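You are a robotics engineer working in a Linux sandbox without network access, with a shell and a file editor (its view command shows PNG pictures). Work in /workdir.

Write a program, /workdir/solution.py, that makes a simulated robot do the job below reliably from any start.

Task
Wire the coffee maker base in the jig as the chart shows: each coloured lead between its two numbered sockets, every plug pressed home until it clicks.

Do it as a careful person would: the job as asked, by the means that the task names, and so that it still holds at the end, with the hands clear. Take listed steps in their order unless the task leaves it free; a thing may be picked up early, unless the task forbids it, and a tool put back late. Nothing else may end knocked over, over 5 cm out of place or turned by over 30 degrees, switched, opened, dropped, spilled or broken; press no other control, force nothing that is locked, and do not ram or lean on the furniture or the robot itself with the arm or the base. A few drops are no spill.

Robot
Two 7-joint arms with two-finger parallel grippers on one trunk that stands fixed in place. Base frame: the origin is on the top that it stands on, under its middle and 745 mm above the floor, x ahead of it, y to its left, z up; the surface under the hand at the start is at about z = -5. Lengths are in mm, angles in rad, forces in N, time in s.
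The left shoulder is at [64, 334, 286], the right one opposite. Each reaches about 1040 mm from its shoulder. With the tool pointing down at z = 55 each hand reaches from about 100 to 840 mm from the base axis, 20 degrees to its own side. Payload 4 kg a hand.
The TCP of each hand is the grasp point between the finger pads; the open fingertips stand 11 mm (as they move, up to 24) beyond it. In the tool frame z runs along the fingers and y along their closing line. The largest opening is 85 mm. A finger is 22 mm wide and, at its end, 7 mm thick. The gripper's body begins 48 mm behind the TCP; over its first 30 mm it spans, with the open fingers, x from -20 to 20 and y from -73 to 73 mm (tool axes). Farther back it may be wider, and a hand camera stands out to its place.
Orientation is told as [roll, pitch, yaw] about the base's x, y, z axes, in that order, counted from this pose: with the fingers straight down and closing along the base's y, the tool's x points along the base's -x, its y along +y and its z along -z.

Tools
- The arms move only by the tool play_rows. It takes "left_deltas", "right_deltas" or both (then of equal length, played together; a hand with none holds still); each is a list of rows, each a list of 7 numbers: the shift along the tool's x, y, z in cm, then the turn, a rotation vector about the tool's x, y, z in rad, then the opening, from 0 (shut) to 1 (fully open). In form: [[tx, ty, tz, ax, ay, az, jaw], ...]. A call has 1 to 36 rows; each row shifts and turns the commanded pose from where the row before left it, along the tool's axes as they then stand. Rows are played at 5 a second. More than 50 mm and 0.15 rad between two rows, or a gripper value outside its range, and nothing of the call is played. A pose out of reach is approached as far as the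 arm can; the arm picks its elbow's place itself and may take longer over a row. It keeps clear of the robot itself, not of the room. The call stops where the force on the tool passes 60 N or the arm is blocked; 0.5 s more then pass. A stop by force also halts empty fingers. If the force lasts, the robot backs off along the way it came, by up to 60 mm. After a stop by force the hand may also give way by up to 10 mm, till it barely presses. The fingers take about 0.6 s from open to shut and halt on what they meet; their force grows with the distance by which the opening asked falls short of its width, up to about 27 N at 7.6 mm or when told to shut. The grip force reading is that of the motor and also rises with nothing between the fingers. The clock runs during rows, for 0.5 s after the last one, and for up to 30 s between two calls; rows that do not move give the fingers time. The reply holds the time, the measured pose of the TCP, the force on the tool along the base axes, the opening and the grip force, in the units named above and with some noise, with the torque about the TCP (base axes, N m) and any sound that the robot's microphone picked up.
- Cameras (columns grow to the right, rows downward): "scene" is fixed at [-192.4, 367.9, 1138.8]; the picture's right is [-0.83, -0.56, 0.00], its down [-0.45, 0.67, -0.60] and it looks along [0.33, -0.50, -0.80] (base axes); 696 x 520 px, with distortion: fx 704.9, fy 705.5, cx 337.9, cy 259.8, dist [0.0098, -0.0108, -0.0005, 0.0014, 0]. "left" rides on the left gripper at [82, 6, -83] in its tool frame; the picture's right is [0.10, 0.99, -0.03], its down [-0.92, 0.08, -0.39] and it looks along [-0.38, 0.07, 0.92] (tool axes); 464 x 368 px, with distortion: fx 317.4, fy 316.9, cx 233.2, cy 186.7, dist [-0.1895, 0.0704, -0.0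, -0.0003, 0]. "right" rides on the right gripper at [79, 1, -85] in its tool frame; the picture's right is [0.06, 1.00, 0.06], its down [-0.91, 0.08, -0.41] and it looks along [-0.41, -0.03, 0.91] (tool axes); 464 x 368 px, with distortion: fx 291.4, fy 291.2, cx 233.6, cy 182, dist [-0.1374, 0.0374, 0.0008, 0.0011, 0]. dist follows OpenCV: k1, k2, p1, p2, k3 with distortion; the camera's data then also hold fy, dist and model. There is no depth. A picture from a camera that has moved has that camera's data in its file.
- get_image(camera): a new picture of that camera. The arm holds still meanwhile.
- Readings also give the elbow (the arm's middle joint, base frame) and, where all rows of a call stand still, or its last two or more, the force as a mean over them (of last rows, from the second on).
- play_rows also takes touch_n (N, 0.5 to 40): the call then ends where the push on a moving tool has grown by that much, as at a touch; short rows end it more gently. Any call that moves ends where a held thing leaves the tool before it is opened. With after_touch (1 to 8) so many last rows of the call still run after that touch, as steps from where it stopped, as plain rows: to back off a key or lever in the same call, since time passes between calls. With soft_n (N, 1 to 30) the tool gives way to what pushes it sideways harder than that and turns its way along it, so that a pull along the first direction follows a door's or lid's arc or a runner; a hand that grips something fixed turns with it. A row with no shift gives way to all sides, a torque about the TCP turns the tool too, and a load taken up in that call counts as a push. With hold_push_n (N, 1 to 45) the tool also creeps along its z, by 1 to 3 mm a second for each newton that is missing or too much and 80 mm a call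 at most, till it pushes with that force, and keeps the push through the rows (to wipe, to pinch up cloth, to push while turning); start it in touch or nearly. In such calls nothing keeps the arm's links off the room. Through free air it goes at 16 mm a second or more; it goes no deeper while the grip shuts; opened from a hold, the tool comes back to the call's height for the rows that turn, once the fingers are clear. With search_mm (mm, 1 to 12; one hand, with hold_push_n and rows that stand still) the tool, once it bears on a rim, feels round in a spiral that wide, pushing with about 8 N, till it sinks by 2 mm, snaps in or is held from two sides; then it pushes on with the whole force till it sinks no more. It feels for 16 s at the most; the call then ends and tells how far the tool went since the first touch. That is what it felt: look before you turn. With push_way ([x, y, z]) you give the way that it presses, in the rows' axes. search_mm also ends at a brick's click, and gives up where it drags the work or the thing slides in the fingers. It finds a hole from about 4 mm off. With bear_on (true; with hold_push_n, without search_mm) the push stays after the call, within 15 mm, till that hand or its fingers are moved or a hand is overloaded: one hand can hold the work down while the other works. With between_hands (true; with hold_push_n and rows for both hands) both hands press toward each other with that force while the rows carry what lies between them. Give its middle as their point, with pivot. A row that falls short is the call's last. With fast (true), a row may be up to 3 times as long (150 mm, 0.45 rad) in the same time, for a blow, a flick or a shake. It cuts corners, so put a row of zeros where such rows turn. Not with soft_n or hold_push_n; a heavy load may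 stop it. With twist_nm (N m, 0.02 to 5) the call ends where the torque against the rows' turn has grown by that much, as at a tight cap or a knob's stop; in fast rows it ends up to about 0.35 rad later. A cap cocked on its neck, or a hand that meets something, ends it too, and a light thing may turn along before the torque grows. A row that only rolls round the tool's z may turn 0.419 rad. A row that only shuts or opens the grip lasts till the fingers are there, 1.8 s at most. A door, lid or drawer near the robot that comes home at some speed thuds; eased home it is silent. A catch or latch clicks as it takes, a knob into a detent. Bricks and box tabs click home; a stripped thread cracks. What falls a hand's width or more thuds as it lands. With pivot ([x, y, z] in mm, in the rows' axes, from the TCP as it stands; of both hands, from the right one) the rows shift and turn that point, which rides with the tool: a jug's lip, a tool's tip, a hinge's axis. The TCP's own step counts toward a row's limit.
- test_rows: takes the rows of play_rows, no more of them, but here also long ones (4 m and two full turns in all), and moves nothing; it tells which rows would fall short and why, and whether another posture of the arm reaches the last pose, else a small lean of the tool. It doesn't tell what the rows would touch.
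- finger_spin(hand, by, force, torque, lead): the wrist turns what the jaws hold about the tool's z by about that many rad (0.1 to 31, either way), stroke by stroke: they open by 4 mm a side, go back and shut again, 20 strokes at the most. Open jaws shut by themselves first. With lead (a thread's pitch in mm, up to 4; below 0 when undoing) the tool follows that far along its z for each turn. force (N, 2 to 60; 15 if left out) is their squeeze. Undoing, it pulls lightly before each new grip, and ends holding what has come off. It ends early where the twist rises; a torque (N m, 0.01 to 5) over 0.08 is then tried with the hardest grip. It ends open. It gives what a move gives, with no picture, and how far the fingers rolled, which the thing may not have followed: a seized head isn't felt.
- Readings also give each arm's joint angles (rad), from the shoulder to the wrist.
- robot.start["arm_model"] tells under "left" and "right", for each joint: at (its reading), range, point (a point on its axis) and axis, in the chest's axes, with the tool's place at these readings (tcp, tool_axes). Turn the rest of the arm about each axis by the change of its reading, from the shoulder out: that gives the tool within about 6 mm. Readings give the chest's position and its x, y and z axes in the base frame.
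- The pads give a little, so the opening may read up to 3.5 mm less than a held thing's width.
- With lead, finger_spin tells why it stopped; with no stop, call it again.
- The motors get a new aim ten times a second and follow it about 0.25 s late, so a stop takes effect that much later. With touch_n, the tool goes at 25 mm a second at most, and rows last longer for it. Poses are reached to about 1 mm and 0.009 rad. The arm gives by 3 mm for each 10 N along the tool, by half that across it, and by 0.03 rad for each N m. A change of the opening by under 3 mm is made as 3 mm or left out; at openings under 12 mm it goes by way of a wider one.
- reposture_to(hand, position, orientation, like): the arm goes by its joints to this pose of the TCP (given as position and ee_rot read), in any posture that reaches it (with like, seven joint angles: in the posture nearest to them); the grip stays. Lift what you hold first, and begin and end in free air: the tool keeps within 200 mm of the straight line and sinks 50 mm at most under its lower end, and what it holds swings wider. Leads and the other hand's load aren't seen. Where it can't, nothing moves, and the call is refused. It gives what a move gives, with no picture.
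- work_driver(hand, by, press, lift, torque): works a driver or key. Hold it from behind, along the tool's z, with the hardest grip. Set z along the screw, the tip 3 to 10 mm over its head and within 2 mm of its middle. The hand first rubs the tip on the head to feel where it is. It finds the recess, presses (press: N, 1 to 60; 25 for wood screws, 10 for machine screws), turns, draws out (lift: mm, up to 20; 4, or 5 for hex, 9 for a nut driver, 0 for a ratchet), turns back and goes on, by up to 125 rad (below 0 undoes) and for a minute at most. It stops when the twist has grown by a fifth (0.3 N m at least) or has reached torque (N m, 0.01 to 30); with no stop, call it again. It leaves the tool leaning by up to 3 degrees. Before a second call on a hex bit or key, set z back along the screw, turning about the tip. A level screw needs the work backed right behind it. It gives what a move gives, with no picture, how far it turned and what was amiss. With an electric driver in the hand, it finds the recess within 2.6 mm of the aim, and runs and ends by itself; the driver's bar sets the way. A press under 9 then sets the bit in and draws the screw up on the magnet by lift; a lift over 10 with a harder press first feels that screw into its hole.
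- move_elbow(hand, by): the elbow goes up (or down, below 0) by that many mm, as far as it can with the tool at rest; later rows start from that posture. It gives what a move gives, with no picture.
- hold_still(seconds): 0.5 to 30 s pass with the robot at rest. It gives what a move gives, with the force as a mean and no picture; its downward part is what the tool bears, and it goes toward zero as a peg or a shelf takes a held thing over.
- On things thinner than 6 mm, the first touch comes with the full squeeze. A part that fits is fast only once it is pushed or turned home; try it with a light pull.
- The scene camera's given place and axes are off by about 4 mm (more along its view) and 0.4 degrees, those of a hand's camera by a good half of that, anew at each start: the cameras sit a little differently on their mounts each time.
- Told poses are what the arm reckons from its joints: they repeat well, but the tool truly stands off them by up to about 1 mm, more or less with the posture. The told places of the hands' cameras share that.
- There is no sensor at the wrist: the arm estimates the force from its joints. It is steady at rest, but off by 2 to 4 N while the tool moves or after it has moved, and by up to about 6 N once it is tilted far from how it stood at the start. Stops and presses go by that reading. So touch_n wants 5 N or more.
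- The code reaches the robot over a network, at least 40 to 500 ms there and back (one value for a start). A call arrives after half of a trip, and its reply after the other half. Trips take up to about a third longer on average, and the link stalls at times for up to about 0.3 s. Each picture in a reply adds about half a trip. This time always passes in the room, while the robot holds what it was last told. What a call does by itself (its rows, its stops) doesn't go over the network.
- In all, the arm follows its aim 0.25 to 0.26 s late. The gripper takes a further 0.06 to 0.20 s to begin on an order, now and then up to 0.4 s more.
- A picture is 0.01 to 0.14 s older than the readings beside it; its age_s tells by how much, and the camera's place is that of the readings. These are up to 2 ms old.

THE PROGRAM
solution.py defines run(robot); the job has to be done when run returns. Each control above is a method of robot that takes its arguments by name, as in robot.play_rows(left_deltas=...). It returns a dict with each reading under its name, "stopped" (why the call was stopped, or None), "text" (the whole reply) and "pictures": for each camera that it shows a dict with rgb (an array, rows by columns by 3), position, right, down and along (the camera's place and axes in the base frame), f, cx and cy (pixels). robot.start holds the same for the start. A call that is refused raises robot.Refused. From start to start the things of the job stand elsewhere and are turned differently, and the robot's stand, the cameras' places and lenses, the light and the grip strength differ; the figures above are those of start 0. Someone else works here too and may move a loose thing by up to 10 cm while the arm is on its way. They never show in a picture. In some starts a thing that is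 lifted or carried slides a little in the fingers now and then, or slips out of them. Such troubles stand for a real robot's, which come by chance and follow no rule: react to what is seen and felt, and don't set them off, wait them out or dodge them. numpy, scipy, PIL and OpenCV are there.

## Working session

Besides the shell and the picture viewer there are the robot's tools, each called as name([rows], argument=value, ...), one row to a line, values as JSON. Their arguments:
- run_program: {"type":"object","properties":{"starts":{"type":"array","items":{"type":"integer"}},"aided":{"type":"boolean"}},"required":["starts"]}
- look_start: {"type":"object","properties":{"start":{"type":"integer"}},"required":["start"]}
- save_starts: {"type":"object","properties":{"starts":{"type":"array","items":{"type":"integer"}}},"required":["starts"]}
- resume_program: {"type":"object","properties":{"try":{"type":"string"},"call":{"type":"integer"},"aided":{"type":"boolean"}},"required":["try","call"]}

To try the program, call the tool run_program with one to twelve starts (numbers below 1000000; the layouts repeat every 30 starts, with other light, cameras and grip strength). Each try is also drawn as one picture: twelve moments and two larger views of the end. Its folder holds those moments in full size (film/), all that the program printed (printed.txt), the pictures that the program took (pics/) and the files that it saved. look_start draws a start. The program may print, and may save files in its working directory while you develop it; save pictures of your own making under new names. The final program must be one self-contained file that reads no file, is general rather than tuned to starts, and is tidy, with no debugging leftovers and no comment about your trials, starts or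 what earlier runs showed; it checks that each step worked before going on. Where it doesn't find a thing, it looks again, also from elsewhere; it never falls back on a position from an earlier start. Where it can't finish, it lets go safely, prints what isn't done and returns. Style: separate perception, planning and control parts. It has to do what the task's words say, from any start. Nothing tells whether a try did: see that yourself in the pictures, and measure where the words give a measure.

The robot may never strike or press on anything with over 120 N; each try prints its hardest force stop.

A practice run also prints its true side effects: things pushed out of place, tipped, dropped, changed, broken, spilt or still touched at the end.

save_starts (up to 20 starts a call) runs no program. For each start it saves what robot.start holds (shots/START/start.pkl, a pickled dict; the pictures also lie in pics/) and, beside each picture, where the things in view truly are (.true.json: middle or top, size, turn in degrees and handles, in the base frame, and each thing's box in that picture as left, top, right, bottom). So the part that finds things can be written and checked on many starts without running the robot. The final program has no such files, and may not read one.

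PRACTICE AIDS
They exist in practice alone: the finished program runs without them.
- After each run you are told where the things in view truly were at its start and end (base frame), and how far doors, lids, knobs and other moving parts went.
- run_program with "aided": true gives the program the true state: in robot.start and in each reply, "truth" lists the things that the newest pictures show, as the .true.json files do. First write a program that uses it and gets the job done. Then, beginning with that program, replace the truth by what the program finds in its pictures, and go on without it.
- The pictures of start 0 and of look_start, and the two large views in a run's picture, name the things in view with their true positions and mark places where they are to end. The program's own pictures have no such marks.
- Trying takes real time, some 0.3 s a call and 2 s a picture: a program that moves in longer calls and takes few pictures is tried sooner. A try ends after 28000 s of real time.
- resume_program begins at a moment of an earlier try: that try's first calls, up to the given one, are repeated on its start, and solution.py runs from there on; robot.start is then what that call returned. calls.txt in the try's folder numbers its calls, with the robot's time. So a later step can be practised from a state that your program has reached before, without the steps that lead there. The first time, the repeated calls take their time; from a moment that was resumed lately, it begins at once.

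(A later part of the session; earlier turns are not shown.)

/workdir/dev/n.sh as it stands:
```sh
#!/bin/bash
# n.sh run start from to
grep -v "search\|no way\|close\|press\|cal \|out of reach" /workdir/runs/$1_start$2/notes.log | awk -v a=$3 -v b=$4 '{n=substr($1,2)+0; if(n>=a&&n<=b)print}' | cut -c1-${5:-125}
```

```bash
cd /workdir && cat src/76_fitter.py; dev/n.sh 023 132 40 150 200 | head -60
```

```text
class Fitter:
    """Carries out the moves: takes plugs up, and presses them into their holes or lays them down."""

    def __init__(self, cell):
        self.cell = cell
        self.doubted = None  # the place of the plug that last seemed to have been moved

    def carries(self, move, grasp, spin, held):
        """The ways to lift a plug and carry it to over its goal on which it hangs free and its cord stays slack.

        While its mate isn't in a socket they keep low, since a raised cord levers the mate out of its rack.
        """
        cell, plug, home = self.cell, move.plug, move.goal @ held.inverse()
        space, mate = cell.space(move.arm, plug), cell.mate(plug)

        def lowest(pose):
            if move.dangle:
                return pose.outward(20 * UP) - (move.dangle + 15) * UP
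            return (pose @ held).outward(-PIN_LENGTH * plug.scale * UP)

        over_jig = SOCKET_TOP * cell.jig.scale + np.array([15, 30, 46])
        for height in over_jig[-1:] if mate.socket else over_jig if move.socket else (42, *over_jig):
            over = home.shifted(UP * max(0.0, space.bench + height - lowest(home)[2]))
            extra = space.headroom(over.p, over.R, plug.width)
            lifted = space.above(grasp.shifted((PIN_LENGTH + 8) * UP), plug.width, extra)
            for way, _ in routes(space, lifted, spin, over, plug.width, extra, move.turn):
                ends = np.array([lowest(pose) for pose in paced(lifted, way, 8, 0.3)])
                stretch = max(norm(pose.outward(20 * UP) - mate.middle) for pose in way) + move.dangle
                if space.distance(ends).min() > (14 if move.dangle else 8) and stretch < CORD_LENGTH:
                    yield lifted, way

    def way_for(self, move):
        """The way to over the plug, if the robot can do the whole move after it; else None."""
        arm, grasp, home = move.arm, move.grasp, move.goal @ move.hold
        entry = grasp.shifted(ENTRY * entry_way(grasp.R))
        carries = self.carries(move, grasp, arm.reach.spin(grasp.p, grasp.R), move.hold.inverse())
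        for lifted, carry in itertools.islice(carries, 2):
            then = [entry], [grasp], [lifted], carry, [home if move.onward else home.shifted(-10 * UP)]
            way = self.cell.way_to(arm, self.cell.space(arm).above(entry, arm.opening), then)
            if way is not None:
                return way
        return None

    def perform(self, move, way):
        moves = [move, move.onward] if move.onward else [move]
        try:
            if not self.approach(move, way):
                return
            held = self.grip(move, entry_way(move.grasp.R))
            if move.spot is not None:
                self.spread(move, held)
            trail = self.carry(move, held)
            if move.onward:
                held = self.hand_over(move, held, trail)
                self.carry(move.onward, held)
            if move.dangle:
                self.lay(move, held)
            else:
                self.insert(moves[-1], held)
        except Setback:
            for move in moves:
                if move.arm.holding:
                    self.lower(move)
            raise
        finally:
            for move in moves:
                if move.arm not in self.cell.parked:
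                    self.let_go(move.arm)

    def approach(self, move, way):
        """Brings the open fingers to just over the plug. Returns False if it shows from there to have moved."""
        arm, plug, jig = move.arm, move.plug, self.cell.jig
        arm.opening = move.opening
        arm.follow(way)
        arm.follow([move.grasp.shifted(ENTRY * entry_way(move.grasp.R))], step=20)
        view, corners = arm.look(), plug.at(BODY_MIDDLE + CORNERS * BODY_HALF)
        if np.mean(view.shows(corners) & ~jig.hides(view.pose.p, corners + 2 * UP)) < 0.6:
            return True
        seen = follow_plug(view, jig, plug, 2.0, 0.1)
        note('entry', seen and (seen.misfit, seen.views, arm.pose.R.T @ (seen.plug.middle - plug.middle), seen.plug.pose.angle_to(plug.pose)), truly(plug))  #D
        sight = unit(plug.middle - view.pose.p)
        moved = seen is None or seen.misfit > 0.55 or norm(np.cross(seen.plug.middle - plug.middle, sight)) > 3
        if moved and (self.doubted is None or norm(self.doubted - plug.middle) > 3):
            note('SETBACK moved')  #D
            self.doubted = plug.middle
            return False
        return True

    def grip(self, move, back):
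        """Brings the fingers onto the plug from the side back, and shuts them. Returns its pose in the tool's frame."""
        arm, plug, grasp = move.arm, move.plug, move.grasp
        if arm.close_in(grasp.p, back, (14, 5, 0)):
            note('met', arm.pose.p - grasp.p)  #D
            if norm(arm.pose.p - grasp.p) > 3:
                raise Setback(f"the fingers met something beside a {plug.colour} plug")
            arm.play([arm.aim.shifted(0.7 * back)])
        held = arm.pose.inverse() @ plug.pose
        arm.grip(0.0)
        note('grip', arm.width, plug.width, arm.force, arm.reading('grasp_force'), truly(plug))  #D
        width = 2 * SLEEVE_RADIUS * plug.scale if move.onward else plug.width
        if not (arm.width < 8 if move.dangle else -2 < arm.width - width < 1.6):
            arm.grip(move.opening)
            raise Setback(f"the fingers missed a {plug.colour} plug")
        plug.socket = 0
        if not (move.dangle or move.onward):
            squeezed = held.R[:, np.abs(held.R[1]).argmax()]
            R = swing(squeezed, np.array([0, np.sign(squeezed[1]), 0])) @ held.R
            held = plug_at(plug.colour, held.outward(BODY_MIDDLE * plug.scale) * (1, 0, 1), R, plug.scale).pose
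        return held

    def spread(self, move, held):
        """Lets the fallen mate of the held plug hang from it, and lays it out in the open, if the arm can."""
        arm, plug, mate = move.arm, move.plug, self.cell.mate(move.plug)
        space = self.cell.space(arm, plug)
        arm.follow([space.above(arm.aim, plug.width)], step=10)
        if arm.width < plug.width - 3:
            raise Setback(f"a {plug.colour} plug slipped out of the fingers")
        mate.laid += (move.spot,)
        legs = spreading_way(space, move, arm.aim, arm.spin, mate.middle)
        note('spread', legs is not None, self.cell.jig.pose.inward(move.spot))  #D
        if legs is not None and arm.can_follow(*legs):
            for leg in legs:
                arm.follow(leg, step=10, turn=0.1, touch_n=1.3 * TOUCH)
                self.cell.link.call("hold_still", seconds=3)
            bearing = heading(move.spot - move.goal.p)
            plug.move_to(arm.pose @ held)
            mate.pose = Pose(move.spot, rot_z(bearing + np.pi / 2))
            mate.winding = plug.winding - wrap(plug.heading - bearing)

    def carry(self, move, held):
        """Lifts and carries a plug, ready to stop if its cord may be caught somewhere. Returns the way it came."""
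        arm, start, home, width = move.arm, move.arm.aim, move.goal @ held.inverse(), move.arm.width
        standing = move.plug.stands_in(self.cell.jig.holes())
        pace = {"step": 16, "turn": 0.1} if standing else {"step": 5, "turn": 0.06, "touch_n": 1.3 * TOUCH}
        for lifted, way in self.carries(move, arm.aim, arm.spin, held):
            if arm.can_follow([lifted], way, [home]):
                arm.follow([lifted], **pace)
                arm.follow(way, **pace)
                for pose in way:
                    move.plug.move_to(pose @ held)
                if arm.width < width - 3:
                    raise Setback(f"a {move.plug.colour} plug slipped out of the fingers")
                return [start.shifted(ENTRY * UP), lifted, *way]
        raise Setback(f"there is no way to carry a {move.plug.colour} plug")

    def take_over(self, move):
        """Takes the plug that the other hand holds out. Returns its pose in the tool's frame."""
        cell, arm, plug = self.cell, move.arm, move.plug
        space, standoff = cell.space(arm, plug), move.grasp @ Pose(-STANDOFF * UP)
        starts = [standoff.shifted(back * (0.6 * UP - standoff.R[:, 2])) for back in (0, 80, 160)]
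        ways = (cell.way_to(arm, start, [[standoff], [move.grasp]]) for start in starts)
        way = next(filter(None, ways), None)
        if way is None or space.clearance(standoff.p, standoff.R) < 2:
            raise Setback(f"the {arm.side} hand can't get to the other one")
        arm.opening = move.opening
        cell.parked.discard(arm)
        arm.follow([*way, standoff])
        for distance in (2 * ENTRY, ENTRY):
            arm.follow([move.grasp @ Pose(-distance * UP)], step=15)
            seen = follow_plug(arm.look(), cell.jig, plug, (2.5, 2.0, 0.4), (0.04, 0.15, 0.2))
            note('offered', seen and (seen.misfit, seen.views, plug.pose.inward(seen.plug.pose.p), truly(seen.plug)), truly(plug))  #D
            if seen is None or seen.misfit > 0.55:
                raise Setback(f"a {plug.colour} plug isn't held out as it should be")
            plug.move_to(seen.plug.pose)
        arm.follow([move.grasp @ Pose(-ENTRY * UP)])
        return self.grip(move, -move.grasp.R[:, 2])

    def hand_over(self, move, held, trail):
        """Gives the plug to the other hand, or else brings it back. Returns its pose in the other hand's frame."""
        giver, taker = move.arm, move.onward.arm
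        giver.follow([move.goal @ held.inverse()], step=12)
        move.plug.move_to(giver.pose @ held)
        try:
            taken = self.take_over(move.onward)
        except Setback:
            if taker not in self.cell.parked:
                self.step_back(taker)
            giver.follow(trail[::-1], step=8, turn=0.08)
            for pose in trail[::-1]:
                move.plug.move_to(pose @ held)
            raise
        self.step_back(giver)
        return taken

    def step_back(self, arm):
        arm.release()
        arm.follow([arm.aim @ Pose(-STANDOFF * UP)], step=20)
        self.cell.park(arm)

    def lay(self, move, held):
        """Sets a dangling plug on the bench, and draws its cord out from it."""
        arm, plug, home = move.arm, move.plug, move.goal @ held.inverse()
        toward_plug = unit((move.goal.p - home.outward(20 * UP)) * (1, 1, 0))
        arm.follow([home.shifted(0.7 * move.dangle * toward_plug + (move.dangle + 25) * UP)], step=12)
        arm.feel(home.p - arm.aim.p, TOUCH, 4.0)
        plug.move_to(arm.pose @ held)
        plug.laid += (plug.middle,)
        note('laid', truly(plug))  #D

    def take_aim(self, move, held):
        """Looks at the hole and at the plug in the fingers. Returns the hole's place, and guesses for the pin's."""
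        cell, arm, plug, hole = self.cell, move.arm, move.plug, move.goal.p
        view, guesses = cell.look(arm), PinGuesses(arm.pose.R[:, 1])
        offset = held_offset(view, cell.jig, Plug(plug.colour, arm.pose @ held, plug.scale))
        if offset is not None:
            guesses.see(*offset)
        pixel = find_socket(view, hole, cell.jig.scale, 2.5)
        if pixel is not None:
            hole = view.on_plane(pixel, hole)
        note('aim', offset and offset[0], pixel is not None and hole - move.goal.p, truly(Plug(plug.colour, arm.pose @ held, plug.scale)))  #D
        return hole, guesses

    def find_hole(self, move, held):
        """Tries the pin on the hole until it sinks in."""
        arm, plug = move.arm, move.plug
        hole, guesses = self.take_aim(move, held)
        tip = held.outward(-PIN_LENGTH * plug.scale * UP)
        for _ in range(16):
            guess = guesses.likeliest()
            arm.close_in(hole - guess - arm.pose.R @ tip, UP, (8, 4, 1))
            arm.feel(-(PIN_LENGTH + 12) * UP, PROBE if move.socket else TOUCH)
            reached = arm.pose.outward(tip) - hole
            note('probe', guess, reached, arm.force, truly(Plug(plug.colour, arm.pose @ held, plug.scale)))  #D
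            if arm.width < plug.width - 3:
                raise Setback(f"a {plug.colour} plug slipped out of the fingers")
            if reached[2] + guess[2] < -3.5:
                arm.play([arm.aim.shifted((arm.pose.p - arm.aim.p) * (1, 1, 0))])
                return
            guesses.feel(reached)
            arm.play([arm.aim.shifted(rise * UP) for rise in (3, 6, 9, 12)])
        raise Setback(f"a {plug.colour} plug doesn't go into its hole")

    def press(self, arm, force):
        """Presses straight down, and eases off again. Returns how far the hand sank."""
        top = arm.pose.p[2]
        if force > PUSH:
            arm.play([arm.aim.shifted(-depth * UP) for depth in (2, 4)])
        if not arm.feel(-25 * UP, float(np.clip(force - arm.force[2], TOUCH, PUSH)), 1.0 if force > PUSH else 1.5):
            arm.play([arm.pose])
        note('press', force, top - arm.pose.p[2], arm.force, len(self.cell.link.sounds))  #D
        return top - arm.pose.p[2]

    def press_on_top(self, arm, plug):
        """Lets go of a plug that stands in its socket, and presses it with the shut fingertips."""
        arm.grip(arm.width + RELEASE)
        R = arm.aim.R
        edge = R @ (np.clip(-100 * R[2, 0], -10, 10), 0, fingertip_reach(0))
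        over = Pose(plug.at(2 * BODY_MIDDLE) + (PIN_LENGTH + 6) * UP - edge, R)
        arm.follow([arm.aim.shifted((over.p[2] - arm.aim.p[2]) * UP), over], step=8)
        arm.grip(0.0)
        arm.feel(-(PIN_LENGTH + 12) * UP, TOUCH)
        self.press(arm, HARDEST)
        arm.follow([over], step=8)

    def insert(self, move, held):
        link, arm, plug = self.cell.link, move.arm, move.plug
        clicks = link.clicks
        self.find_hole(move, held)
        plug.move_to(move.goal)
        if move.socket:
            if self.press(arm, PUSH) > 0.5 or link.clicks == clicks:
                self.press(arm, HARDEST if link.clicks == clicks else PUSH)
            if link.clicks == clicks:
                self.press_on_top(arm, plug)
            if link.clicks == clicks:
                arm.release()
                raise Setback(f"a {plug.colour} plug didn't click")
            plug.socket = move.socket
        else:
            plug.racked += 1
        note('in', truly(plug))  #D

    def lower(self, move):
        """After a setback: sets down what the fingers still hold, and notes where the plug has got to."""
        arm = move.arm
        arm.feel(UP * min(0.0, self.cell.jig.bench + 24 - arm.aim.p[2]), TOUCH, 4.0)
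        move.plug.move_to(arm.pose @ move.hold.inverse())
        self.cell.lose(move.plug)

    def let_go(self, arm):
        arm.release()
        arm.follow([self.cell.space(arm).above(arm.aim, arm.opening)], step=20)


#65 SETBACK the left hand finds no place to look from
#77 SETBACK the left hand finds no place to look from
#89 SETBACK the left hand finds no place to look from
#101 SETBACK the left hand finds no place to look from
#113 SETBACK the left hand finds no place to look from
#125 SETBACK the left hand finds no place to look from
#137 SETBACK the left hand finds no place to look from
#148 measure left 2 0.17 1.00 2.00 err[-0.28 0.43 0.21] yaw-0 tilt0/0
#150 unwound left [0.0 0.2 -0.1 1.4 0.0 1.5 -0.0]
```

```bash
cd /workdir && ls runs | tail -3; d=$(ls -d runs/023*132*); ls $d; dev/n.sh 023 132 0 66 200 | tail -12;  grep -n "" $d/calls.log | sed -n 1,3p | cut -c1-300; wc $d/calls.log; cat dev/hooks.py
```

```text
023_start137
023_start139
023_start144
calls.log
calls.txt
film
film.png
notes.log
pics
printed.txt
solution.py
v0007.pkl
v0010.pkl
v0013.pkl
v0016.pkl
v0019.pkl
v0022.pkl
v0025.pkl
v0030.pkl
v0033.pkl
v0036.pkl
v0039.pkl
v0042.pkl
v0045.pkl
v0048.pkl
v0051.pkl
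v0145.pkl
v0148.pkl
v0154.pkl
v0162.pkl
v0173.pkl
v0176.pkl
v0180.pkl
v0188.pkl
v0199.pkl
v0202.pkl
v0205.pkl
v0208.pkl
v0211.pkl
v0214.pkl
v0218.pkl
v0235.pkl
v0246.pkl
v0249.pkl
v0252.pkl
v0255.pkl
v0261.pkl
v0273.pkl
v0275.pkl
v0288.pkl
v0308.pkl
v0311.pkl
v0315.pkl
v0323.pkl
v0336.pkl
v0339.pkl
v0345.pkl
v0353.pkl
v0364.pkl
v0367.pkl
v0370.pkl
v0377.pkl
v0380.pkl
v0384.pkl
v0392.pkl
v0403.pkl
v0406.pkl
v0410.pkl
v0418.pkl
v0429.pkl
v0432.pkl
v0435.pkl
#65 SETBACK the left hand finds no place to look from
1:#1 1s t=1.2 play_rows left 3  p[375.6, -21.3, 352.2] F[0.0, 0.0, 0.0] w85.2 q[0.95, 0.38, 0.18, 1.24, -0.07, 1.53, 2.36] 
2:#2 2s t=2.6 play_rows right 4  p[424.4, -607.0, 340.1] F[0.3, 0.7, -0.5] w85.2 q[-0.44, 0.35, 0.31, 1.33, -0.11, 1.47, -2.39] 
3:#3 2s t=2.6 test_rows right 10  
  437 10684 61254 runs/023_start132/calls.log
# ---- dev hooks
import pickle as _pk, time as _tm, sys as _sys
np.set_printoptions(precision=1,suppress=True,linewidth=200)
_N=[0]; _T0=_tm.time(); TAG=['']; _LOG=open('calls.log','w')
_call=Link.call
def _c(self,control,**a):
    r=_call(self,control,**a); _N[0]+=1
    h=next((k.split('_')[0] for k in a if k.endswith('_deltas')),a.get('hand'))
    ex=[l for l in r['text'].split('\n') if not l.startswith(('left_','right_','clock','chest','left joints','right joints','taken','every row'))]
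    o={k:v for k,v in a.items() if not k.endswith('_deltas')}
    s=f"#{_N[0]} {_tm.time()-_T0:.0f}s t={self.readings.get('clock')} {control} {h} {len(a.get(f'{h}_deltas',[]))} {o or ''}"
    if h and h+'_position' in r: s+=f" p{r[h+'_position']} F{r[h+'_ft_force']} w{r[h+'_width']} q{np.round(r[h+'_joint angles'],2).tolist()}"
    print(s,ex or '',file=_LOG,flush=True)
    return r
Link.call=_c
_look=Arm.look
def _l(self):
    v=_look(self); R=self.link.readings
    _pk.dump(dict(pic=R['pictures'][self.side],side=self.side,p=v.tool.p,R=v.tool.R,w=v.opening,tag=TAG[0],truth=R.get('truth'),twist=self.mount.twist.copy(),jig=CELL[0].jig.state if CELL and CELL[0].survey else None),open(f'v{_N[0]:04d}.pkl','wb'))
    return v
Arm.look=_l
CELL=[]
_ci=Cell.__init__
def _ci2(self,robot): CELL.append(self); _ci(self,robot)
Cell.__init__=_ci2
_NOTES=open('notes.log','w')
def _fmt(x):
    if isinstance(x,(float,np.floating)): return f'{x:.2f}'
    if isinstance(x,np.ndarray): return '['+' '.join(f'{v:.2f}' if np.abs(x).max()<1.2 else f'{v:.1f}' for v in x.ravel())+']'
    if isinstance(x,tuple): return '('+' '.join(map(_fmt,x))+')'
    return str(x)
def note(*a): print(f'#{_N[0]}',*map(_fmt,a),file=_NOTES,flush=True)
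def truly(plug):
    T=[t for t in CELL[0].link.readings.get('truth') or [] if t['name']==plug.colour+' plug']
    if not T: return ''
    c=plug.at((0,4,5)); t=min(T,key=lambda t:norm(c-t['centre'])); R=plug.pose.R
    return f"err{_fmt(c-t['centre'])} yaw{np.degrees(wrap(heading(R[:,0])+np.pi-np.radians(t['yaw']))):.0f} tilt{np.degrees(plug.tilt):.0f}/{t['tilt']}"
def show(m,jig):
    a=m.plug.pose@m.hold; b=m.goal@m.hold
    return f"{m.cost:.1f} {m.arm.side[0]} x{jig.pose.inward(m.plug.middle)[0]:.0f}>{m.socket} h{np.degrees(heading(m.goal.R[:,1])):.0f} {'y' if abs(m.hold.R[1,1])>.5 else 'x'} t{np.degrees(np.arccos(min(1,-a.R[2,2]))):.0f}/{np.degrees(np.arccos(min(1,-b.R[2,2]))):.0f} turn{m.turn and round(np.degrees(m.turn))}"+(f" s{m.dangle:.0f} to{_fmt(jig.pose.inward(m.goal.p)[:2])}" if m.dangle else f" at{_fmt(jig.pose.inward(m.goal.p))} then {show(m.onward,jig)}" if m.onward else '' if m.spot is None else f' spot{_fmt(jig.pose.inward(m.spot)[:2])}')
_run=run
def run(robot):
    try: _run(robot)
    except Exception as e:
        import traceback; traceback.print_exc(file=_NOTES); _NOTES.flush(); print('EXC',repr(e)[:80])
```

```bash
cd /workdir && d=runs/023_start132; sed -n 46,66p $d/calls.log | cut -c1-420; sed -n 138,152p $d/calls.log | cut -c1-300
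```

```text
#46 83s t=70.6 test_rows right 20  
#47 85s t=76.6 play_rows right 15  p[228.5, 70.4, 198.8] F[-0.2, -0.3, 0.2] w85.2 q[0.82, 0.46, -0.51, 1.7, 0.26, 1.05, -2.46] 
#48 86s t=76.6 get_image None 0 {'camera': 'right'} 
#49 87s t=76.6 test_rows right 9  
#50 90s t=80.5 play_rows right 14  p[202.1, 123.4, 168.0] F[1.4, 0.3, 0.3] w85.2 q[0.74, 0.7, -0.87, 1.6, 0.58, 1.13, -1.24] 
#51 90s t=80.5 get_image None 0 {'camera': 'right'} 
#52 121s t=80.5 test_rows right 18  
#53 126s t=95.6 play_rows right 26  p[233.2, -669.5, 379.9] F[-0.1, 0.8, 0.7] w85.2 q[-1.0, 0.16, 0.12, 1.45, -0.02, 1.53, -1.22] 
#54 126s t=95.6 test_rows left 29  ['left hand would fall short: row 14, 15, 16, 17, 18, 19, 20, 21, 22, 23, 24, 25, 26, 27, 28, 29 (row 14: joint 1 at its end (1 is at the shoulder); short by 6.0 mm and 0.017 rad; another posture of the arm reaches the last pose)']
#55 126s t=95.6 test_rows left 28  ['left hand would fall short: row 14, 15, 16, 17, 18, 19, 20, 21, 22, 23, 24, 25, 26, 27, 28 (row 14: joint 1 at its end (1 is at the shoulder); short by 11.0 mm and 0.017 rad; another posture of the arm reaches the last pose)']
#56 127s t=95.6 test_rows left 28  ['left hand would fall short: row 14, 15, 16, 17, 18, 19, 20, 21, 22, 23, 24, 25, 26, 27, 28 (row 14: joint 1 at its end (1 is at the shoulder); short by 7.0 mm and 0.017 rad; another posture of the arm reaches the last pose)']
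#57 127s t=95.6 test_rows left 28  ['left hand would fall short: row 14, 15, 16, 17, 18, 19, 20, 21, 22, 23, 24, 25, 26, 27, 28 (row 14: joint 1 at its end (1 is at the shoulder); short by 8.0 mm and 0.035 rad; another posture of the arm reaches the last pose)']
#58 127s t=95.6 test_rows left 28  ['left hand would fall short: row 14, 15, 16, 17, 18, 19, 20, 21, 22, 23, 24, 25, 26, 27, 28 (row 14: joint 1 at its end (1 is at the shoulder); short by 14.0 mm and 0.052 rad; another posture of the arm reaches the last pose)']
#59 128s t=95.6 test_rows left 29  ['left hand would fall short: row 14, 15, 16, 17, 18, 19, 20, 21, 22, 23, 24, 25, 26, 27, 28, 29 (row 14: joint 1 at its end (1 is at the shoulder); short by 13.0 mm and 0.07 rad; another posture of the arm reaches the last pose)']
#60 128s t=95.6 test_rows left 31  ['left hand would fall short: row 14, 15, 16, 17, 18, 19, 20, 21, 22, 23, 24, 25, 26, 27, 28, 29, 30, 31 (row 14: joint 1 at its end (1 is at the shoulder); short by 8.0 mm and 0.0 rad; another posture of the arm reaches the last pose)']
#61 129s t=95.6 test_rows left 27  ['left hand would fall short: row 17, 18, 19, 20, 21, 22, 23, 24, 25, 26, 27 (row 17: joint 1 at its end (1 is at the shoulder); short by 24.0 mm and 0.035 rad; another posture of the arm reaches the last pose)']
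#62 129s t=95.6 test_rows left 27  ['left hand would fall short: row 14, 15, 16, 17, 18, 19, 20, 21, 22, 23, 24, 25, 26, 27 (row 14: joint 1 at its end (1 is at the shoulder); short by 10.0 mm and 0.017 rad; another posture of the arm reaches the last pose)']
#63 129s t=95.6 test_rows left 29  ['left hand would fall short: row 14, 15, 16, 17, 18, 19, 20, 21, 22, 23, 24, 25, 26, 27, 28, 29 (row 14: joint 1 at its end (1 is at the shoulder); short by 13.0 mm and 0.017 rad; another posture of the arm reaches the last pose)']
#64 129s t=95.6 test_rows left 26  ['left hand would fall short: row 15, 16, 17, 18, 19, 20, 21, 22, 23, 24, 25, 26 (row 15: joint 1 at its end (1 is at the shoulder); short by 11.0 mm and 0.017 rad; another posture of the arm reaches the last pose)']
#65 130s t=95.6 test_rows left 28  ['left hand would fall short: row 16, 17, 18, 19, 20, 21, 22, 23, 24, 25, 26, 27, 28 (row 16: joint 1 at its end (1 is at the shoulder); short by 6.0 mm and 0.017 rad; another posture of the arm reaches the last pose)']
#66 163s t=95.6 test_rows left 29  ['left hand would fall short: row 14, 15, 16, 17, 18, 19, 20, 21, 22, 23, 24, 25, 26, 27, 28, 29 (row 14: joint 1 at its end (1 is at the shoulder); short by 6.0 mm and 0.017 rad; another posture of the arm reaches the last pose)']
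#138 289s t=95.6 test_rows left 18  ['left hand would fall short: row 17, 18 (row 17: joint 1 at its end (1 is at the shoulder); short by 12.0 mm and 0.017 rad; another posture of the arm reaches the last pose)']
#139 289s t=95.6 test_rows left 19  ['left hand would fall short: row 17, 18, 19 (row 17: joint 1 at its end (1 is at the shoulder); short by 8.0 mm and 0.017 rad; another posture of the arm reaches the last pose)']
#140 289s t=95.6 test_rows left 18  ['left hand would fall short: row 18 (row 18: joint 1 at its end (1 is at the shoulder); short by 20.0 mm and 0.07 rad; another posture of the arm reaches the last pose)']
#141 290s t=95.6 test_rows left 17  ['left hand would fall short: row 17 (row 17: joint 1 at its end (1 is at the shoulder); short by 5.0 mm and 0.017 rad; another posture of the arm reaches the last pose)']
#142 290s t=95.6 test_rows left 19  ['left hand would fall short: row 17, 18, 19 (row 17: joint 1 at its end (1 is at the shoulder); short by 21.0 mm and 0.017 rad; another posture of the arm reaches the last pose)']
#143 290s t=95.6 test_rows left 17  
#144 293s t=166.1 play_rows left 19  p[281.4, 80.9, 99.7] F[-0.6, 1.0, -0.7] w85.2 q[3.06, -0.98, 1.66, 2.2, 1.12, 1.17, 0.09] 
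#145 294s t=166.1 get_image None 0 {'camera': 'left'} 
#146 294s t=166.1 test_rows left 9  
#147 297s t=169.9 play_rows left 14  p[294.3, 99.2, 104.6] F[-0.5, 0.7, 0.2] w85.2 q[3.05, -0.69, 1.95, 2.21, 0.89, 0.87, -1.15] 
#148 297s t=169.9 get_image None 0 {'camera': 'left'} 
#149 318s t=179.7 play_rows left 8  p[294.0, 99.8, 340.0] F[-0.2, 0.9, -0.1] w85.2 q[2.65, -0.45, 1.38, 1.73, 0.44, 1.51, -0.79] 
#150 323s t=187.1 reposture_to left 0 {'hand': 'left', 'position': [438.3345828056498, 292.15730167420537, 380.0], 'like': [np.float64(0.09999999999999995), 0.4, 0, 1.4, 0, 1.3, 0], 'orientation': [0.0, 0.0, 3.041592653589793]} p[438.4, 292.1, 380.2] F[0.0, 1.0, -0.1] w85.2 q[0.04, 0.16, -0.07, 1.44
#151 324s t=187.1 test_rows left 26  
#152 326s t=190.5 play_rows left 13  p[266.1, 47.7, 96.7] F[0.9, 0.0, -0.2] w28.8 q[0.61, 0.47, -0.43, 2.12, 0.34, 0.61, 0.24] 
```

```bash
cd /workdir && cat src/50_motion.py
```

```text
# =============================================================================
# Planning
# =============================================================================

TRAVEL_HEIGHT = 95.0  # of the fingertips over the bench: above plugs and cords


class Reach:
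    """What one arm can do, judged from the place of its wrist with the elbow up. Takes many poses at once."""

    def __init__(self, model, chest):
        points = chest.outward(model["point"])
        self.shoulder = np.array([*points[0, :2], points[1, 2]])
        self.upper, self.fore = norm(points[3] - points[1]), norm(points[5] - points[3])
        self.hand = norm(chest.outward(model["tcp"]) - points[5])
        self.near, self.far = (self.span(bend) for bend in (model["range"][3][1], 0.25))
        self.max_bend, self.max_spin = model["range"][5][1], model["range"][6][1]
        self.turn_sign = float(np.sign(model["axis"][0][2]))
        self.spin_sign = np.sign(np.dot(model["axis"][6], model["tool_axes"][2]))

    def span(self, bend):
        return np.sqrt(self.upper ** 2 + self.fore ** 2 + 2 * self.upper * self.fore * np.cos(bend))

    def wrist(self, p, pointing):
        return p - self.hand * pointing

    def elbow(self, wrist):
        span = np.clip(norm(wrist - self.shoulder), self.near, self.far)[..., None]
        out = unit(wrist - self.shoulder)
        along = (self.upper ** 2 - self.fore ** 2 + span ** 2) / (2 * span)
        return self.shoulder + along * out + np.sqrt(self.upper ** 2 - along ** 2) * unit(UP - out * out[..., 2:])

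    def neutral(self, p, pointing):
        """The tool's axes with the last joint at the middle of its range."""
        return swing(-UP, pointing) @ rot_z(heading(self.wrist(p, pointing) - self.shoulder) + np.pi) @ TOOL_DOWN

    def spin(self, p, R):
        local = np.swapaxes(self.neutral(p, R[..., 2]), -1, -2) @ R
        return np.arctan2(local[..., 1, 0], local[..., 0, 0])

    def turn(self, start_p, start_R, p, R):
        """How far the tool turns about the vertical between two poses, with the last joint within its range."""
        ends = [heading(self.wrist(p, R[..., 2]) - self.shoulder) - self.spin(p, R)
                for p, R in ((start_p, start_R), (p, R))]
        return ends[1] - ends[0]

    def slack(self, p, R):
        """Roughly how many mm a pose lies within the arm's limits."""
        wrist = self.wrist(p, R[..., 2])
        span = norm(wrist - self.shoulder)
        bend = np.arccos(np.clip(np.sum(unit(wrist - self.elbow(wrist)) * R[..., 2], -1), -1, 1))
        return np.min([span - self.near, self.far - span, norm((wrist - self.shoulder)[..., :2]) - 190,
                       wrist[..., 0] - self.shoulder[0] + 60, 200 * (self.max_bend - bend),
                       100 * (self.max_spin - 0.1 - np.abs(self.spin(p, R)))], 0)

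    def fold(self, p, pointing):
        """How far the hand is bent down and inward from the forearm; below 0 the wrist flips over."""
        wrist = self.wrist(p, pointing)
        inward = unit(np.cross(np.cross(UP, wrist - self.shoulder), wrist - self.elbow(wrist)))
        return np.sum(inward * pointing, -1)

    def lean(self, p, pointing):
        """The nearest way to point that keeps the wrist within reach."""
        for _ in range(12):
            out = self.wrist(p, pointing) - self.shoulder
            pointing = unit(p - self.shoulder - unit(out) * np.clip(norm(out), self.near + 8, self.far)[..., None])
        return pointing


class Space:
    """The solid things that one arm has to keep clear of."""

    def __init__(self, reach, bench, work, room):
        self.reach, self.bench, self.work, self.room = reach, bench, work, room

    def distance(self, points):
        """Distance from the nearest solid; true up to 60 mm."""
        flat = points.reshape(-1, 3)
        best = flat[:, 2] - self.bench
        for solids, chosen in ((self.work, np.flatnonzero(best < 140)), (self.room, np.arange(len(flat)))):
            if len(chosen):
                part = flat[chosen]
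                middle = part.mean(0)
                extent = norm(part - middle).max() + 60
                for solid in solids:
                    if solid.distance(middle) < extent:
                        best[chosen] = np.minimum(best[chosen], solid.distance(part))
        return best.reshape(points.shape[:-1])

    def clearance(self, p, R):
        """Free space round the hand, behind the fingers, and round the forearm."""
        wrist = self.reach.wrist(p, R[..., 2])[..., None, :]
        forearm = wrist + (self.reach.elbow(wrist) - wrist) * np.array([[0.25], [0.5], [0.75], [1.0]])
        centres = np.concatenate([placed(HAND_BALLS[:, :3], p, R), forearm], -2)
        return (self.distance(centres) - np.r_[HAND_BALLS[:, 3], [50.0] * 4]).min(-1)

    def headroom(self, p, R, opening):
        """How far the whole hand is over the travel height."""
        fingers = placed(finger_points(opening, opening), p, R)[..., 2].min(-1)
        hand = (placed(HAND_BALLS[:, :3], p, R)[..., 2] - HAND_BALLS[:, 3]).min(-1)
        return np.minimum(fingers, hand) - self.bench - TRAVEL_HEIGHT

    def travel_clearance(self, p, R, opening):
        tips = np.array([(0, side * (opening / 2 + 4), fingertip_reach(opening) - 8) for side in (-1, 1)])
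        return np.minimum(self.clearance(p, R), self.distance(placed(tips, p, R)).min(-1) - 15)

    def above(self, pose, opening, extra=0.0):
        """The pose lifted to the travel height."""
        return pose.shifted(UP * max(0.0, extra - self.headroom(pose.p, pose.R, opening)))


def routes(space, start, spin, goal, opening, extra=0.0, turn=None):
    """Ways through free air from start to goal, the best first: pairs of poses and the last joint's final spin.

    With turn, only ways that turn the tool about the vertical by that much are given.
    """
    reach = space.reach
    first = spin + wrap(reach.spin(start.p, start.R) - spin)
    last = reach.spin(goal.p, goal.R)
    needed = min(8.0, *(space.travel_clearance(end.p, end.R, opening) - 2 for end in (start, goal)))
    tilt = rot_vector(swing(start.R[:, 2], goal.R[:, 2]))
    for final in (last, last - np.copysign(2 * np.pi, last)):
        if abs(final) > reach.max_spin + 0.6:
            continue
        for back, up in ((0, 0), (30, 20), (-30, 20), (70, 40), (-70, 40), (120, 80), (-120, 80), (40, 200)):
            length = norm(goal.p - start.p) + 2 * np.hypot(back, up)
            t = np.linspace(0, 1, int(max(length / 25, (abs(final - first) + norm(tilt)) / 0.2)) + 2)[:, None]
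            p = start.p + t * (goal.p - start.p) + np.sin(np.pi * t) * (-back, 0, up)
            pointing = reach.lean(p, rot(t * tilt) @ start.R[:, 2])
            R = reach.neutral(p, pointing) @ rot_z(first + t[:, 0] * (final - first))
            R[0], R[-1] = start.R, goal.R
            p[1:-1, 2] += np.maximum(0, extra - space.headroom(p, R, opening))[1:-1]
            if turn is not None and abs(rot_vector(R[1:] @ np.swapaxes(R[:-1], 1, 2))[:, 2].sum() - turn) > np.pi:
                break
            if space.travel_clearance(p, R, opening).min() >= needed:
                yield [Pose(*pair) for pair in zip(p[1:], R[1:])], final
                break


def viewpoints(space, jig, start, spin, view, target, ranges, earlier, opening, turned=False):
    """Tool poses from which the hand's camera sees a target, the best first.

    They are near the start and look from other sides than the earlier views did; with turned,
    they also differ from these in the tool's axes, which shows how the camera is mounted.
    """
    camera = view.tool.inverse() @ view.pose
    leans = [np.eye(3)] + [rot(tilt * level(way)) for tilt in (0.3, 0.55) for way in np.arange(8) * np.pi / 4]
    axes = (np.array(leans)[:, None] @ rot_z(np.arange(12) * np.pi / 6) @ TOOL_DOWN).reshape(-1, 3, 3)
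    axes = np.r_[axes, [start.R]]
    sights = [(0, -0.1, 1)] if turned else [(0, 0, 1), (0, -0.28, 1), (-0.35, -0.1, 1), (0.35, -0.1, 1)]
    spots = camera.outward(np.concatenate([unit(sights) * distance for distance in ranges]))
    R = np.repeat(axes, len(spots), 0)
    p = target - (spots @ np.swapaxes(axes, 1, 2)).reshape(-1, 3)
    keep = (space.reach.slack(p, R) > 12) & (space.headroom(p, R, opening) > 0)
    p, R = p[keep], R[keep]
    eye = p + R @ camera.p
    sight = unit(eye - target)
    around = target + 8 * level(np.arange(8) * np.pi / 4) + 4 * UP
    cost = (norm(p - start.p) / 250 + np.abs(space.reach.spin(p, R) - spin) * 0.35
            + norm(R[..., 2] - start.R[:, 2]) * 0.5 + (1 + R[:, 2, 2]) * 3 + norm(eye - target) / 70
            + 12 * np.maximum(0, 0.75 - sight[:, 2]) + 10 * jig.hides(eye[:, None], around[None]).mean(-1)
            + np.maximum(0, 40 - space.reach.slack(p, R)) / 40)
    for other in earlier:
        cost += 4 * np.maximum(0, 1 - norm(sight - unit(other.pose.p - target)) / 0.8) ** 1.5
        if turned:
            cost += 5 * np.maximum(0, 1 - norm(R[..., 0] - other.tool.R[:, 0]) / 1.5)
    if not earlier:
        cost += 8 * (1 - sight[:, 2])
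    cost[space.travel_clearance(p, R, opening) < 18] = np.inf
    while len(cost) and np.isfinite(cost.min()):
        best = cost.argmin()
        yield Pose(p[best], R[best])
        cost[(norm(p - p[best]) < 60) & (norm((R - R[best]).reshape(-1, 9)) < 0.6)] = np.inf
```

```bash
cd /workdir && d=runs/023_start132; grep -n "play_rows left" $d/calls.log | head -12 | cut -c1-200; for f in runs/02[13]_start*/calls.log; do echo -n "$(echo $f | cut -c6-18) "; grep -c "would fall short" $f; done | column -c 200; cat runs/02[13]_start*/calls.log | grep -o "row [0-9]*: [a-z ]*[0-9]* [a-z ]*" | sed 's/row [0-9]*: //' | sort | uniq -c
```

```text
1:#1 1s t=1.2 play_rows left 3  p[375.6, -21.3, 352.2] F[0.0, 0.0, 0.0] w85.2 q[0.95, 0.38, 0.18, 1.24, -0.07, 1.53, 2.36] 
6:#6 5s t=6.9 play_rows left 7  p[229.6, -190.3, 339.9] F[-0.8, 0.6, 0.0] w85.2 q[1.31, 0.59, 0.12, 0.94, -0.07, 1.62, 1.93] 
9:#9 13s t=11.8 play_rows left 7  p[252.8, -102.0, 340.2] F[-1.1, 0.5, -1.6] w85.2 q[1.69, 0.32, 0.23, 1.55, 0.55, 1.27, 1.5] 
12:#12 24s t=20.0 play_rows left 19  p[279.4, -142.3, 138.8] F[0.6, -0.3, 0.2] w85.2 q[1.21, 0.79, 0.42, 1.33, -0.54, 1.32, 0.36] 
15:#15 29s t=24.5 play_rows left 17  p[292.5, -131.8, 131.4] F[0.6, -0.1, -1.0] w85.2 q[1.4, 0.9, 0.88, 1.35, -0.84, 1.48, -1.48] 
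18:#18 32s t=27.1 play_rows left 7  p[262.0, -99.1, 132.5] F[-1.1, 0.0, 0.5] w85.2 q[1.74, 0.65, 1.07, 1.99, -1.1, 0.89, -1.64] 
21:#21 37s t=34.0 play_rows left 29  p[230.3, -153.2, 132.2] F[-0.5, 0.8, -0.8] w85.2 q[1.58, 0.77, 0.37, 1.37, 0.01, 1.18, 0.79] 
24:#24 41s t=38.2 play_rows left 15  p[219.7, -100.9, 126.0] F[-1.1, 0.7, -0.8] w85.2 q[1.97, 0.5, 0.72, 2.25, -0.49, 0.04, -0.38] 
27:#27 45s t=42.1 play_rows left 14  p[439.1, 293.4, 379.6] F[-0.9, 1.8, -0.5] w85.2 q[2.25, -0.34, 1.82, 1.48, 0.33, 1.58, -0.7] 
144:#144 293s t=166.1 play_rows left 19  p[281.4, 80.9, 99.7] F[-0.6, 1.0, -0.7] w85.2 q[3.06, -0.98, 1.66, 2.2, 1.12, 1.17, 0.09] 
147:#147 297s t=169.9 play_rows left 14  p[294.3, 99.2, 104.6] F[-0.5, 0.7, 0.2] w85.2 q[3.05, -0.69, 1.95, 2.21, 0.89, 0.87, -1.15] 
149:#149 318s t=179.7 play_rows left 8  p[294.0, 99.8, 340.0] F[-0.2, 0.9, -0.1] w85.2 q[2.65, -0.45, 1.38, 1.73, 0.44, 1.51, -0.79] 
     97 joint 1 at its end bash: column: command not found
```

```bash
cd /workdir && dev/n.sh 023 137 246 345 170 | grep -v close | cut -c1-170; sed -n 247,263p runs/023_start137/calls.log | cut -c1-330; echo; dev/n.sh 023 144 261 345 170 | grep -v close | cut -c1-170; cat runs/023_start137/printed.txt
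```

```text
#246 MOVE blue 8.8 l x119>0 h179 x t4/44 turn0.0 at[88.6 187.4 83.5] then 0.0 r x119>6 h75 x t89/0 turn-104
#249 entry (0.21 1.00 [-0.52 -0.17 0.98] 0.05) err[0.11 -0.12 -0.05] yaw11 tilt89/90
#253 grip 6.40 13.88 [0.50 0.80 1.10] [83.8] err[0.11 -0.12 -0.05] yaw11 tilt89/90
#259 SETBACK a blue plug slipped out of the fingers
#277 measure left 4 0.22 0.08 4.00 err[0.58 -0.41 0.46] yaw-0 tilt89/90
#278 MOVE blue 8.9 l x86>0 h75 x t49/40 turn52
#281 entry (0.13 0.98 [-0.4 -4.2 -0.0] 0.02) err[-3.4 3.6 0.5] yaw-0 tilt89/90
#281 SETBACK moved
#297 measure left 5 0.31 0.05 4.00 err[-0.09 -0.81 0.51] yaw0 tilt90/90
#298 MOVE blue 6.9 l x89>0 h63 x t10/50 turn40 at[86.5 142.7 84.7] then 0.0 r x89>6 h75 x t90/0 turn12
#301 entry (0.10 0.92 [-0.38 0.05 0.19] 0.05) err[-0.09 -0.81 0.51] yaw0 tilt90/90
#305 grip 6.00 13.88 [1.2 -1.4 7.0] [84.0] err[-1.09 0.19 0.51] yaw1 tilt90/90
#313 offered (0.27 1.00 [1.7 -0.4 0.1] err[-0.01 -0.08 -1.05] yaw-3 tilt51/56) err[-1.08 -0.48 -0.11] yaw-0 tilt58/56
#315 offered (0.30 1.00 [-0.60 -0.23 0.04] err[-0.58 -0.18 -0.84] yaw-0 tilt51/56) err[-0.01 -0.08 -1.05] yaw-3 tilt51/56
#320 grip 14.00 13.88 [-3.9 0.3 -1.4] [85.5] err[0.42 -0.18 -0.84] yaw1 tilt51/56
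#329 aim -0.75 [0.37 -0.12 0.00] err[-0.1 -0.4 -1.3] yaw0 tilt0/6
#333 probe [0.00 0.20 0.04] [-0.1 -0.3 -2.6] [-1.6 1.0 -0.1] err[-0.14 -1.03 -0.90] yaw0 tilt0/6
#338 probe [0.00 -0.20 0.52] [-0.1 -0.2 -2.3] [-1.7 1.0 1.3] err[-0.10 -0.97 -0.68] yaw0 tilt0/6
#343 probe [-0.20 -0.40 0.59] [0.1 0.0 -2.4] [-1.2 -0.2 0.8] err[0.10 -0.81 -0.70] yaw0 tilt1/7
#247 851s t=531.3 play_rows left 13  p[384.5, 101.3, 114.7] F[-0.7, -0.3, 0.6] w13.2 q[0.9, 0.45, 0.37, 2.02, -0.24, 0.64, -0.49] 
#248 853s t=533.3 play_rows left 6  p[385.0, 101.3, 48.8] F[1.2, -0.5, 3.1] w13.2 q[0.83, 0.6, 0.28, 2.08, -0.32, 0.44, -0.41] 
#249 853s t=533.3 get_image None 0 {'camera': 'left'} 
#250 855s t=535.1 play_rows left 4 {'touch_n': 10.0} p[384.6, 101.3, 37.3] F[-0.1, -0.4, 1.7] w13.2 q[0.81, 0.62, 0.26, 2.09, -0.34, 0.41, -0.4] 
#251 856s t=537.2 play_rows left 7 {'touch_n': 10.0} p[383.8, 101.3, 27.9] F[-0.6, -0.2, 2.8] w13.2 q[0.8, 0.64, 0.24, 2.09, -0.35, 0.38, -0.39] 
#252 858s t=538.7 play_rows left 4 {'touch_n': 10.0} p[384.7, 101.0, 22.9] F[-0.1, -0.5, 1.0] w13.2 q[0.8, 0.66, 0.24, 2.09, -0.35, 0.37, -0.39] 
#253 861s t=540.2 play_rows left 2  p[385.0, 100.9, 23.4] F[0.5, 0.8, 1.1] w6.4 q[0.81, 0.66, 0.25, 2.09, -0.35, 0.37, -0.4] 
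#254 862s t=540.2 test_rows left 8  
#255 875s t=545.3 play_rows left 21 {'touch_n': 13.0} p[384.5, 100.2, 113.2] F[1.3, -1.9, -2.2] w0.4 q[0.93, 0.46, 0.39, 2.03, -0.25, 0.64, -0.49] 
#256 883s t=549.0 play_rows left 15 {'touch_n': 13.0} p[365.1, 64.8, 116.1] F[1.0, 0.9, -0.6] w0.0 q[-0.01, 0.6, -0.22, 2.22, -1.21, 0.69, 0.72] 
#257 894s t=553.4 play_rows left 25 {'touch_n': 10.0} p[365.0, 64.4, 54.4] F[0.9, -1.4, 1.8] w0.0 q[-0.03, 0.79, -0.24, 2.23, -1.4, 0.61, 1.02] ["stopped in row 18 (left hand): the force on the tool changed by as much as was asked; the commanded pose now lies on the row's line, as far along as the tool got"]
#258 897s t=554.7 play_rows left 2  p[365.2, 65.2, 53.3] F[1.8, -1.2, -0.5] w13.2 q[-0.03, 0.8, -0.24, 2.23, -1.4, 0.61, 1.02] 
#259 900s t=556.6 play_rows left 6  p[365.1, 65.7, 118.8] F[2.9, -0.9, -1.5] w13.2 q[-0.01, 0.6, -0.21, 2.22, -1.2, 0.71, 0.72] 
#260 900s t=556.6 test_rows left 8  
#261 902s t=559.9 play_rows left 12  p[323.9, 63.3, 189.1] F[1.7, -0.8, -0.8] w13.2 q[0.42, 0.21, -0.19, 2.11, -0.34, 0.67, 0.69] 
#262 903s t=559.9 get_image None 0 {'camera': 'left'} 
#263 904s t=559.9 test_rows left 8  

#261 MOVE blue 9.8 r x120>0 h-167 x t10/57 turn-20 at[88.8 174.1 82.0] then 0.0 l x120>6 h60 x t90/0 turn-133
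#264 entry (0.15 1.00 [-0.47 -0.39 0.30] 0.02) err[0.27 -0.42 0.23] yaw143 tilt90/90
#268 grip 5.60 13.21 [-0.9 -1.7 -0.4] [66.3] err[0.27 -0.42 0.23] yaw-168 tilt90/89
#276 offered (0.16 1.00 [1.4 -0.9 0.1] err[-0.04 -0.64 -0.56] yaw-2 tilt32/35) err[0.1 -1.6 0.5] yaw-0 tilt37/35
#278 offered (0.12 1.00 [0.25 0.06 0.02] err[-0.30 -0.43 -0.73] yaw-5 tilt31/35) err[-0.04 -0.64 -0.56] yaw-2 tilt32/35
#283 grip 14.00 13.21 [-1.5 -2.4 -0.5] [68.4] err[-0.30 -0.43 -0.73] yaw-4 tilt31/35
#292 aim 0.05 [0.22 0.14 0.00] err[0.54 0.17 -0.05] yaw-2 tilt0/5
#296 probe [0.00 0.00 -0.17] [-0.2 -0.9 -5.8] [-4.0 8.0 21.0] err[0.39 -0.11 -0.23] yaw-2 tilt0/5
#311 SETBACK a blue plug didn't click
#320 measure left 3 0.14 0.10 3.00 err[-0.05 -0.05 0.84] yaw0 tilt4/4
#323 MOVE blue 2.3 r x34>6 h45 x t4/0 turn-16
#326 entry (0.15 1.00 [1.7 0.1 -1.2] 0.01) err[-0.05 -0.05 0.84] yaw0 tilt4/4
#330 grip 13.20 13.21 [-3.1 1.5 1.4] [68.5] err[-0.05 -0.05 0.84] yaw0 tilt4/5
#334 aim 1.15 [-0.21 -0.21 0.00] err[0.4 0.7 1.3] yaw-0 tilt0/0
#338 probe [-0.20 -0.20 -0.86] [0.6 0.5 -6.0] [-2.3 -0.2 1.0] err[0.61 0.23 0.53] yaw-0 tilt0/0
#341 in err[0.21 -0.04 0.11] yaw0 tilt0/0
All leads are wired.
```

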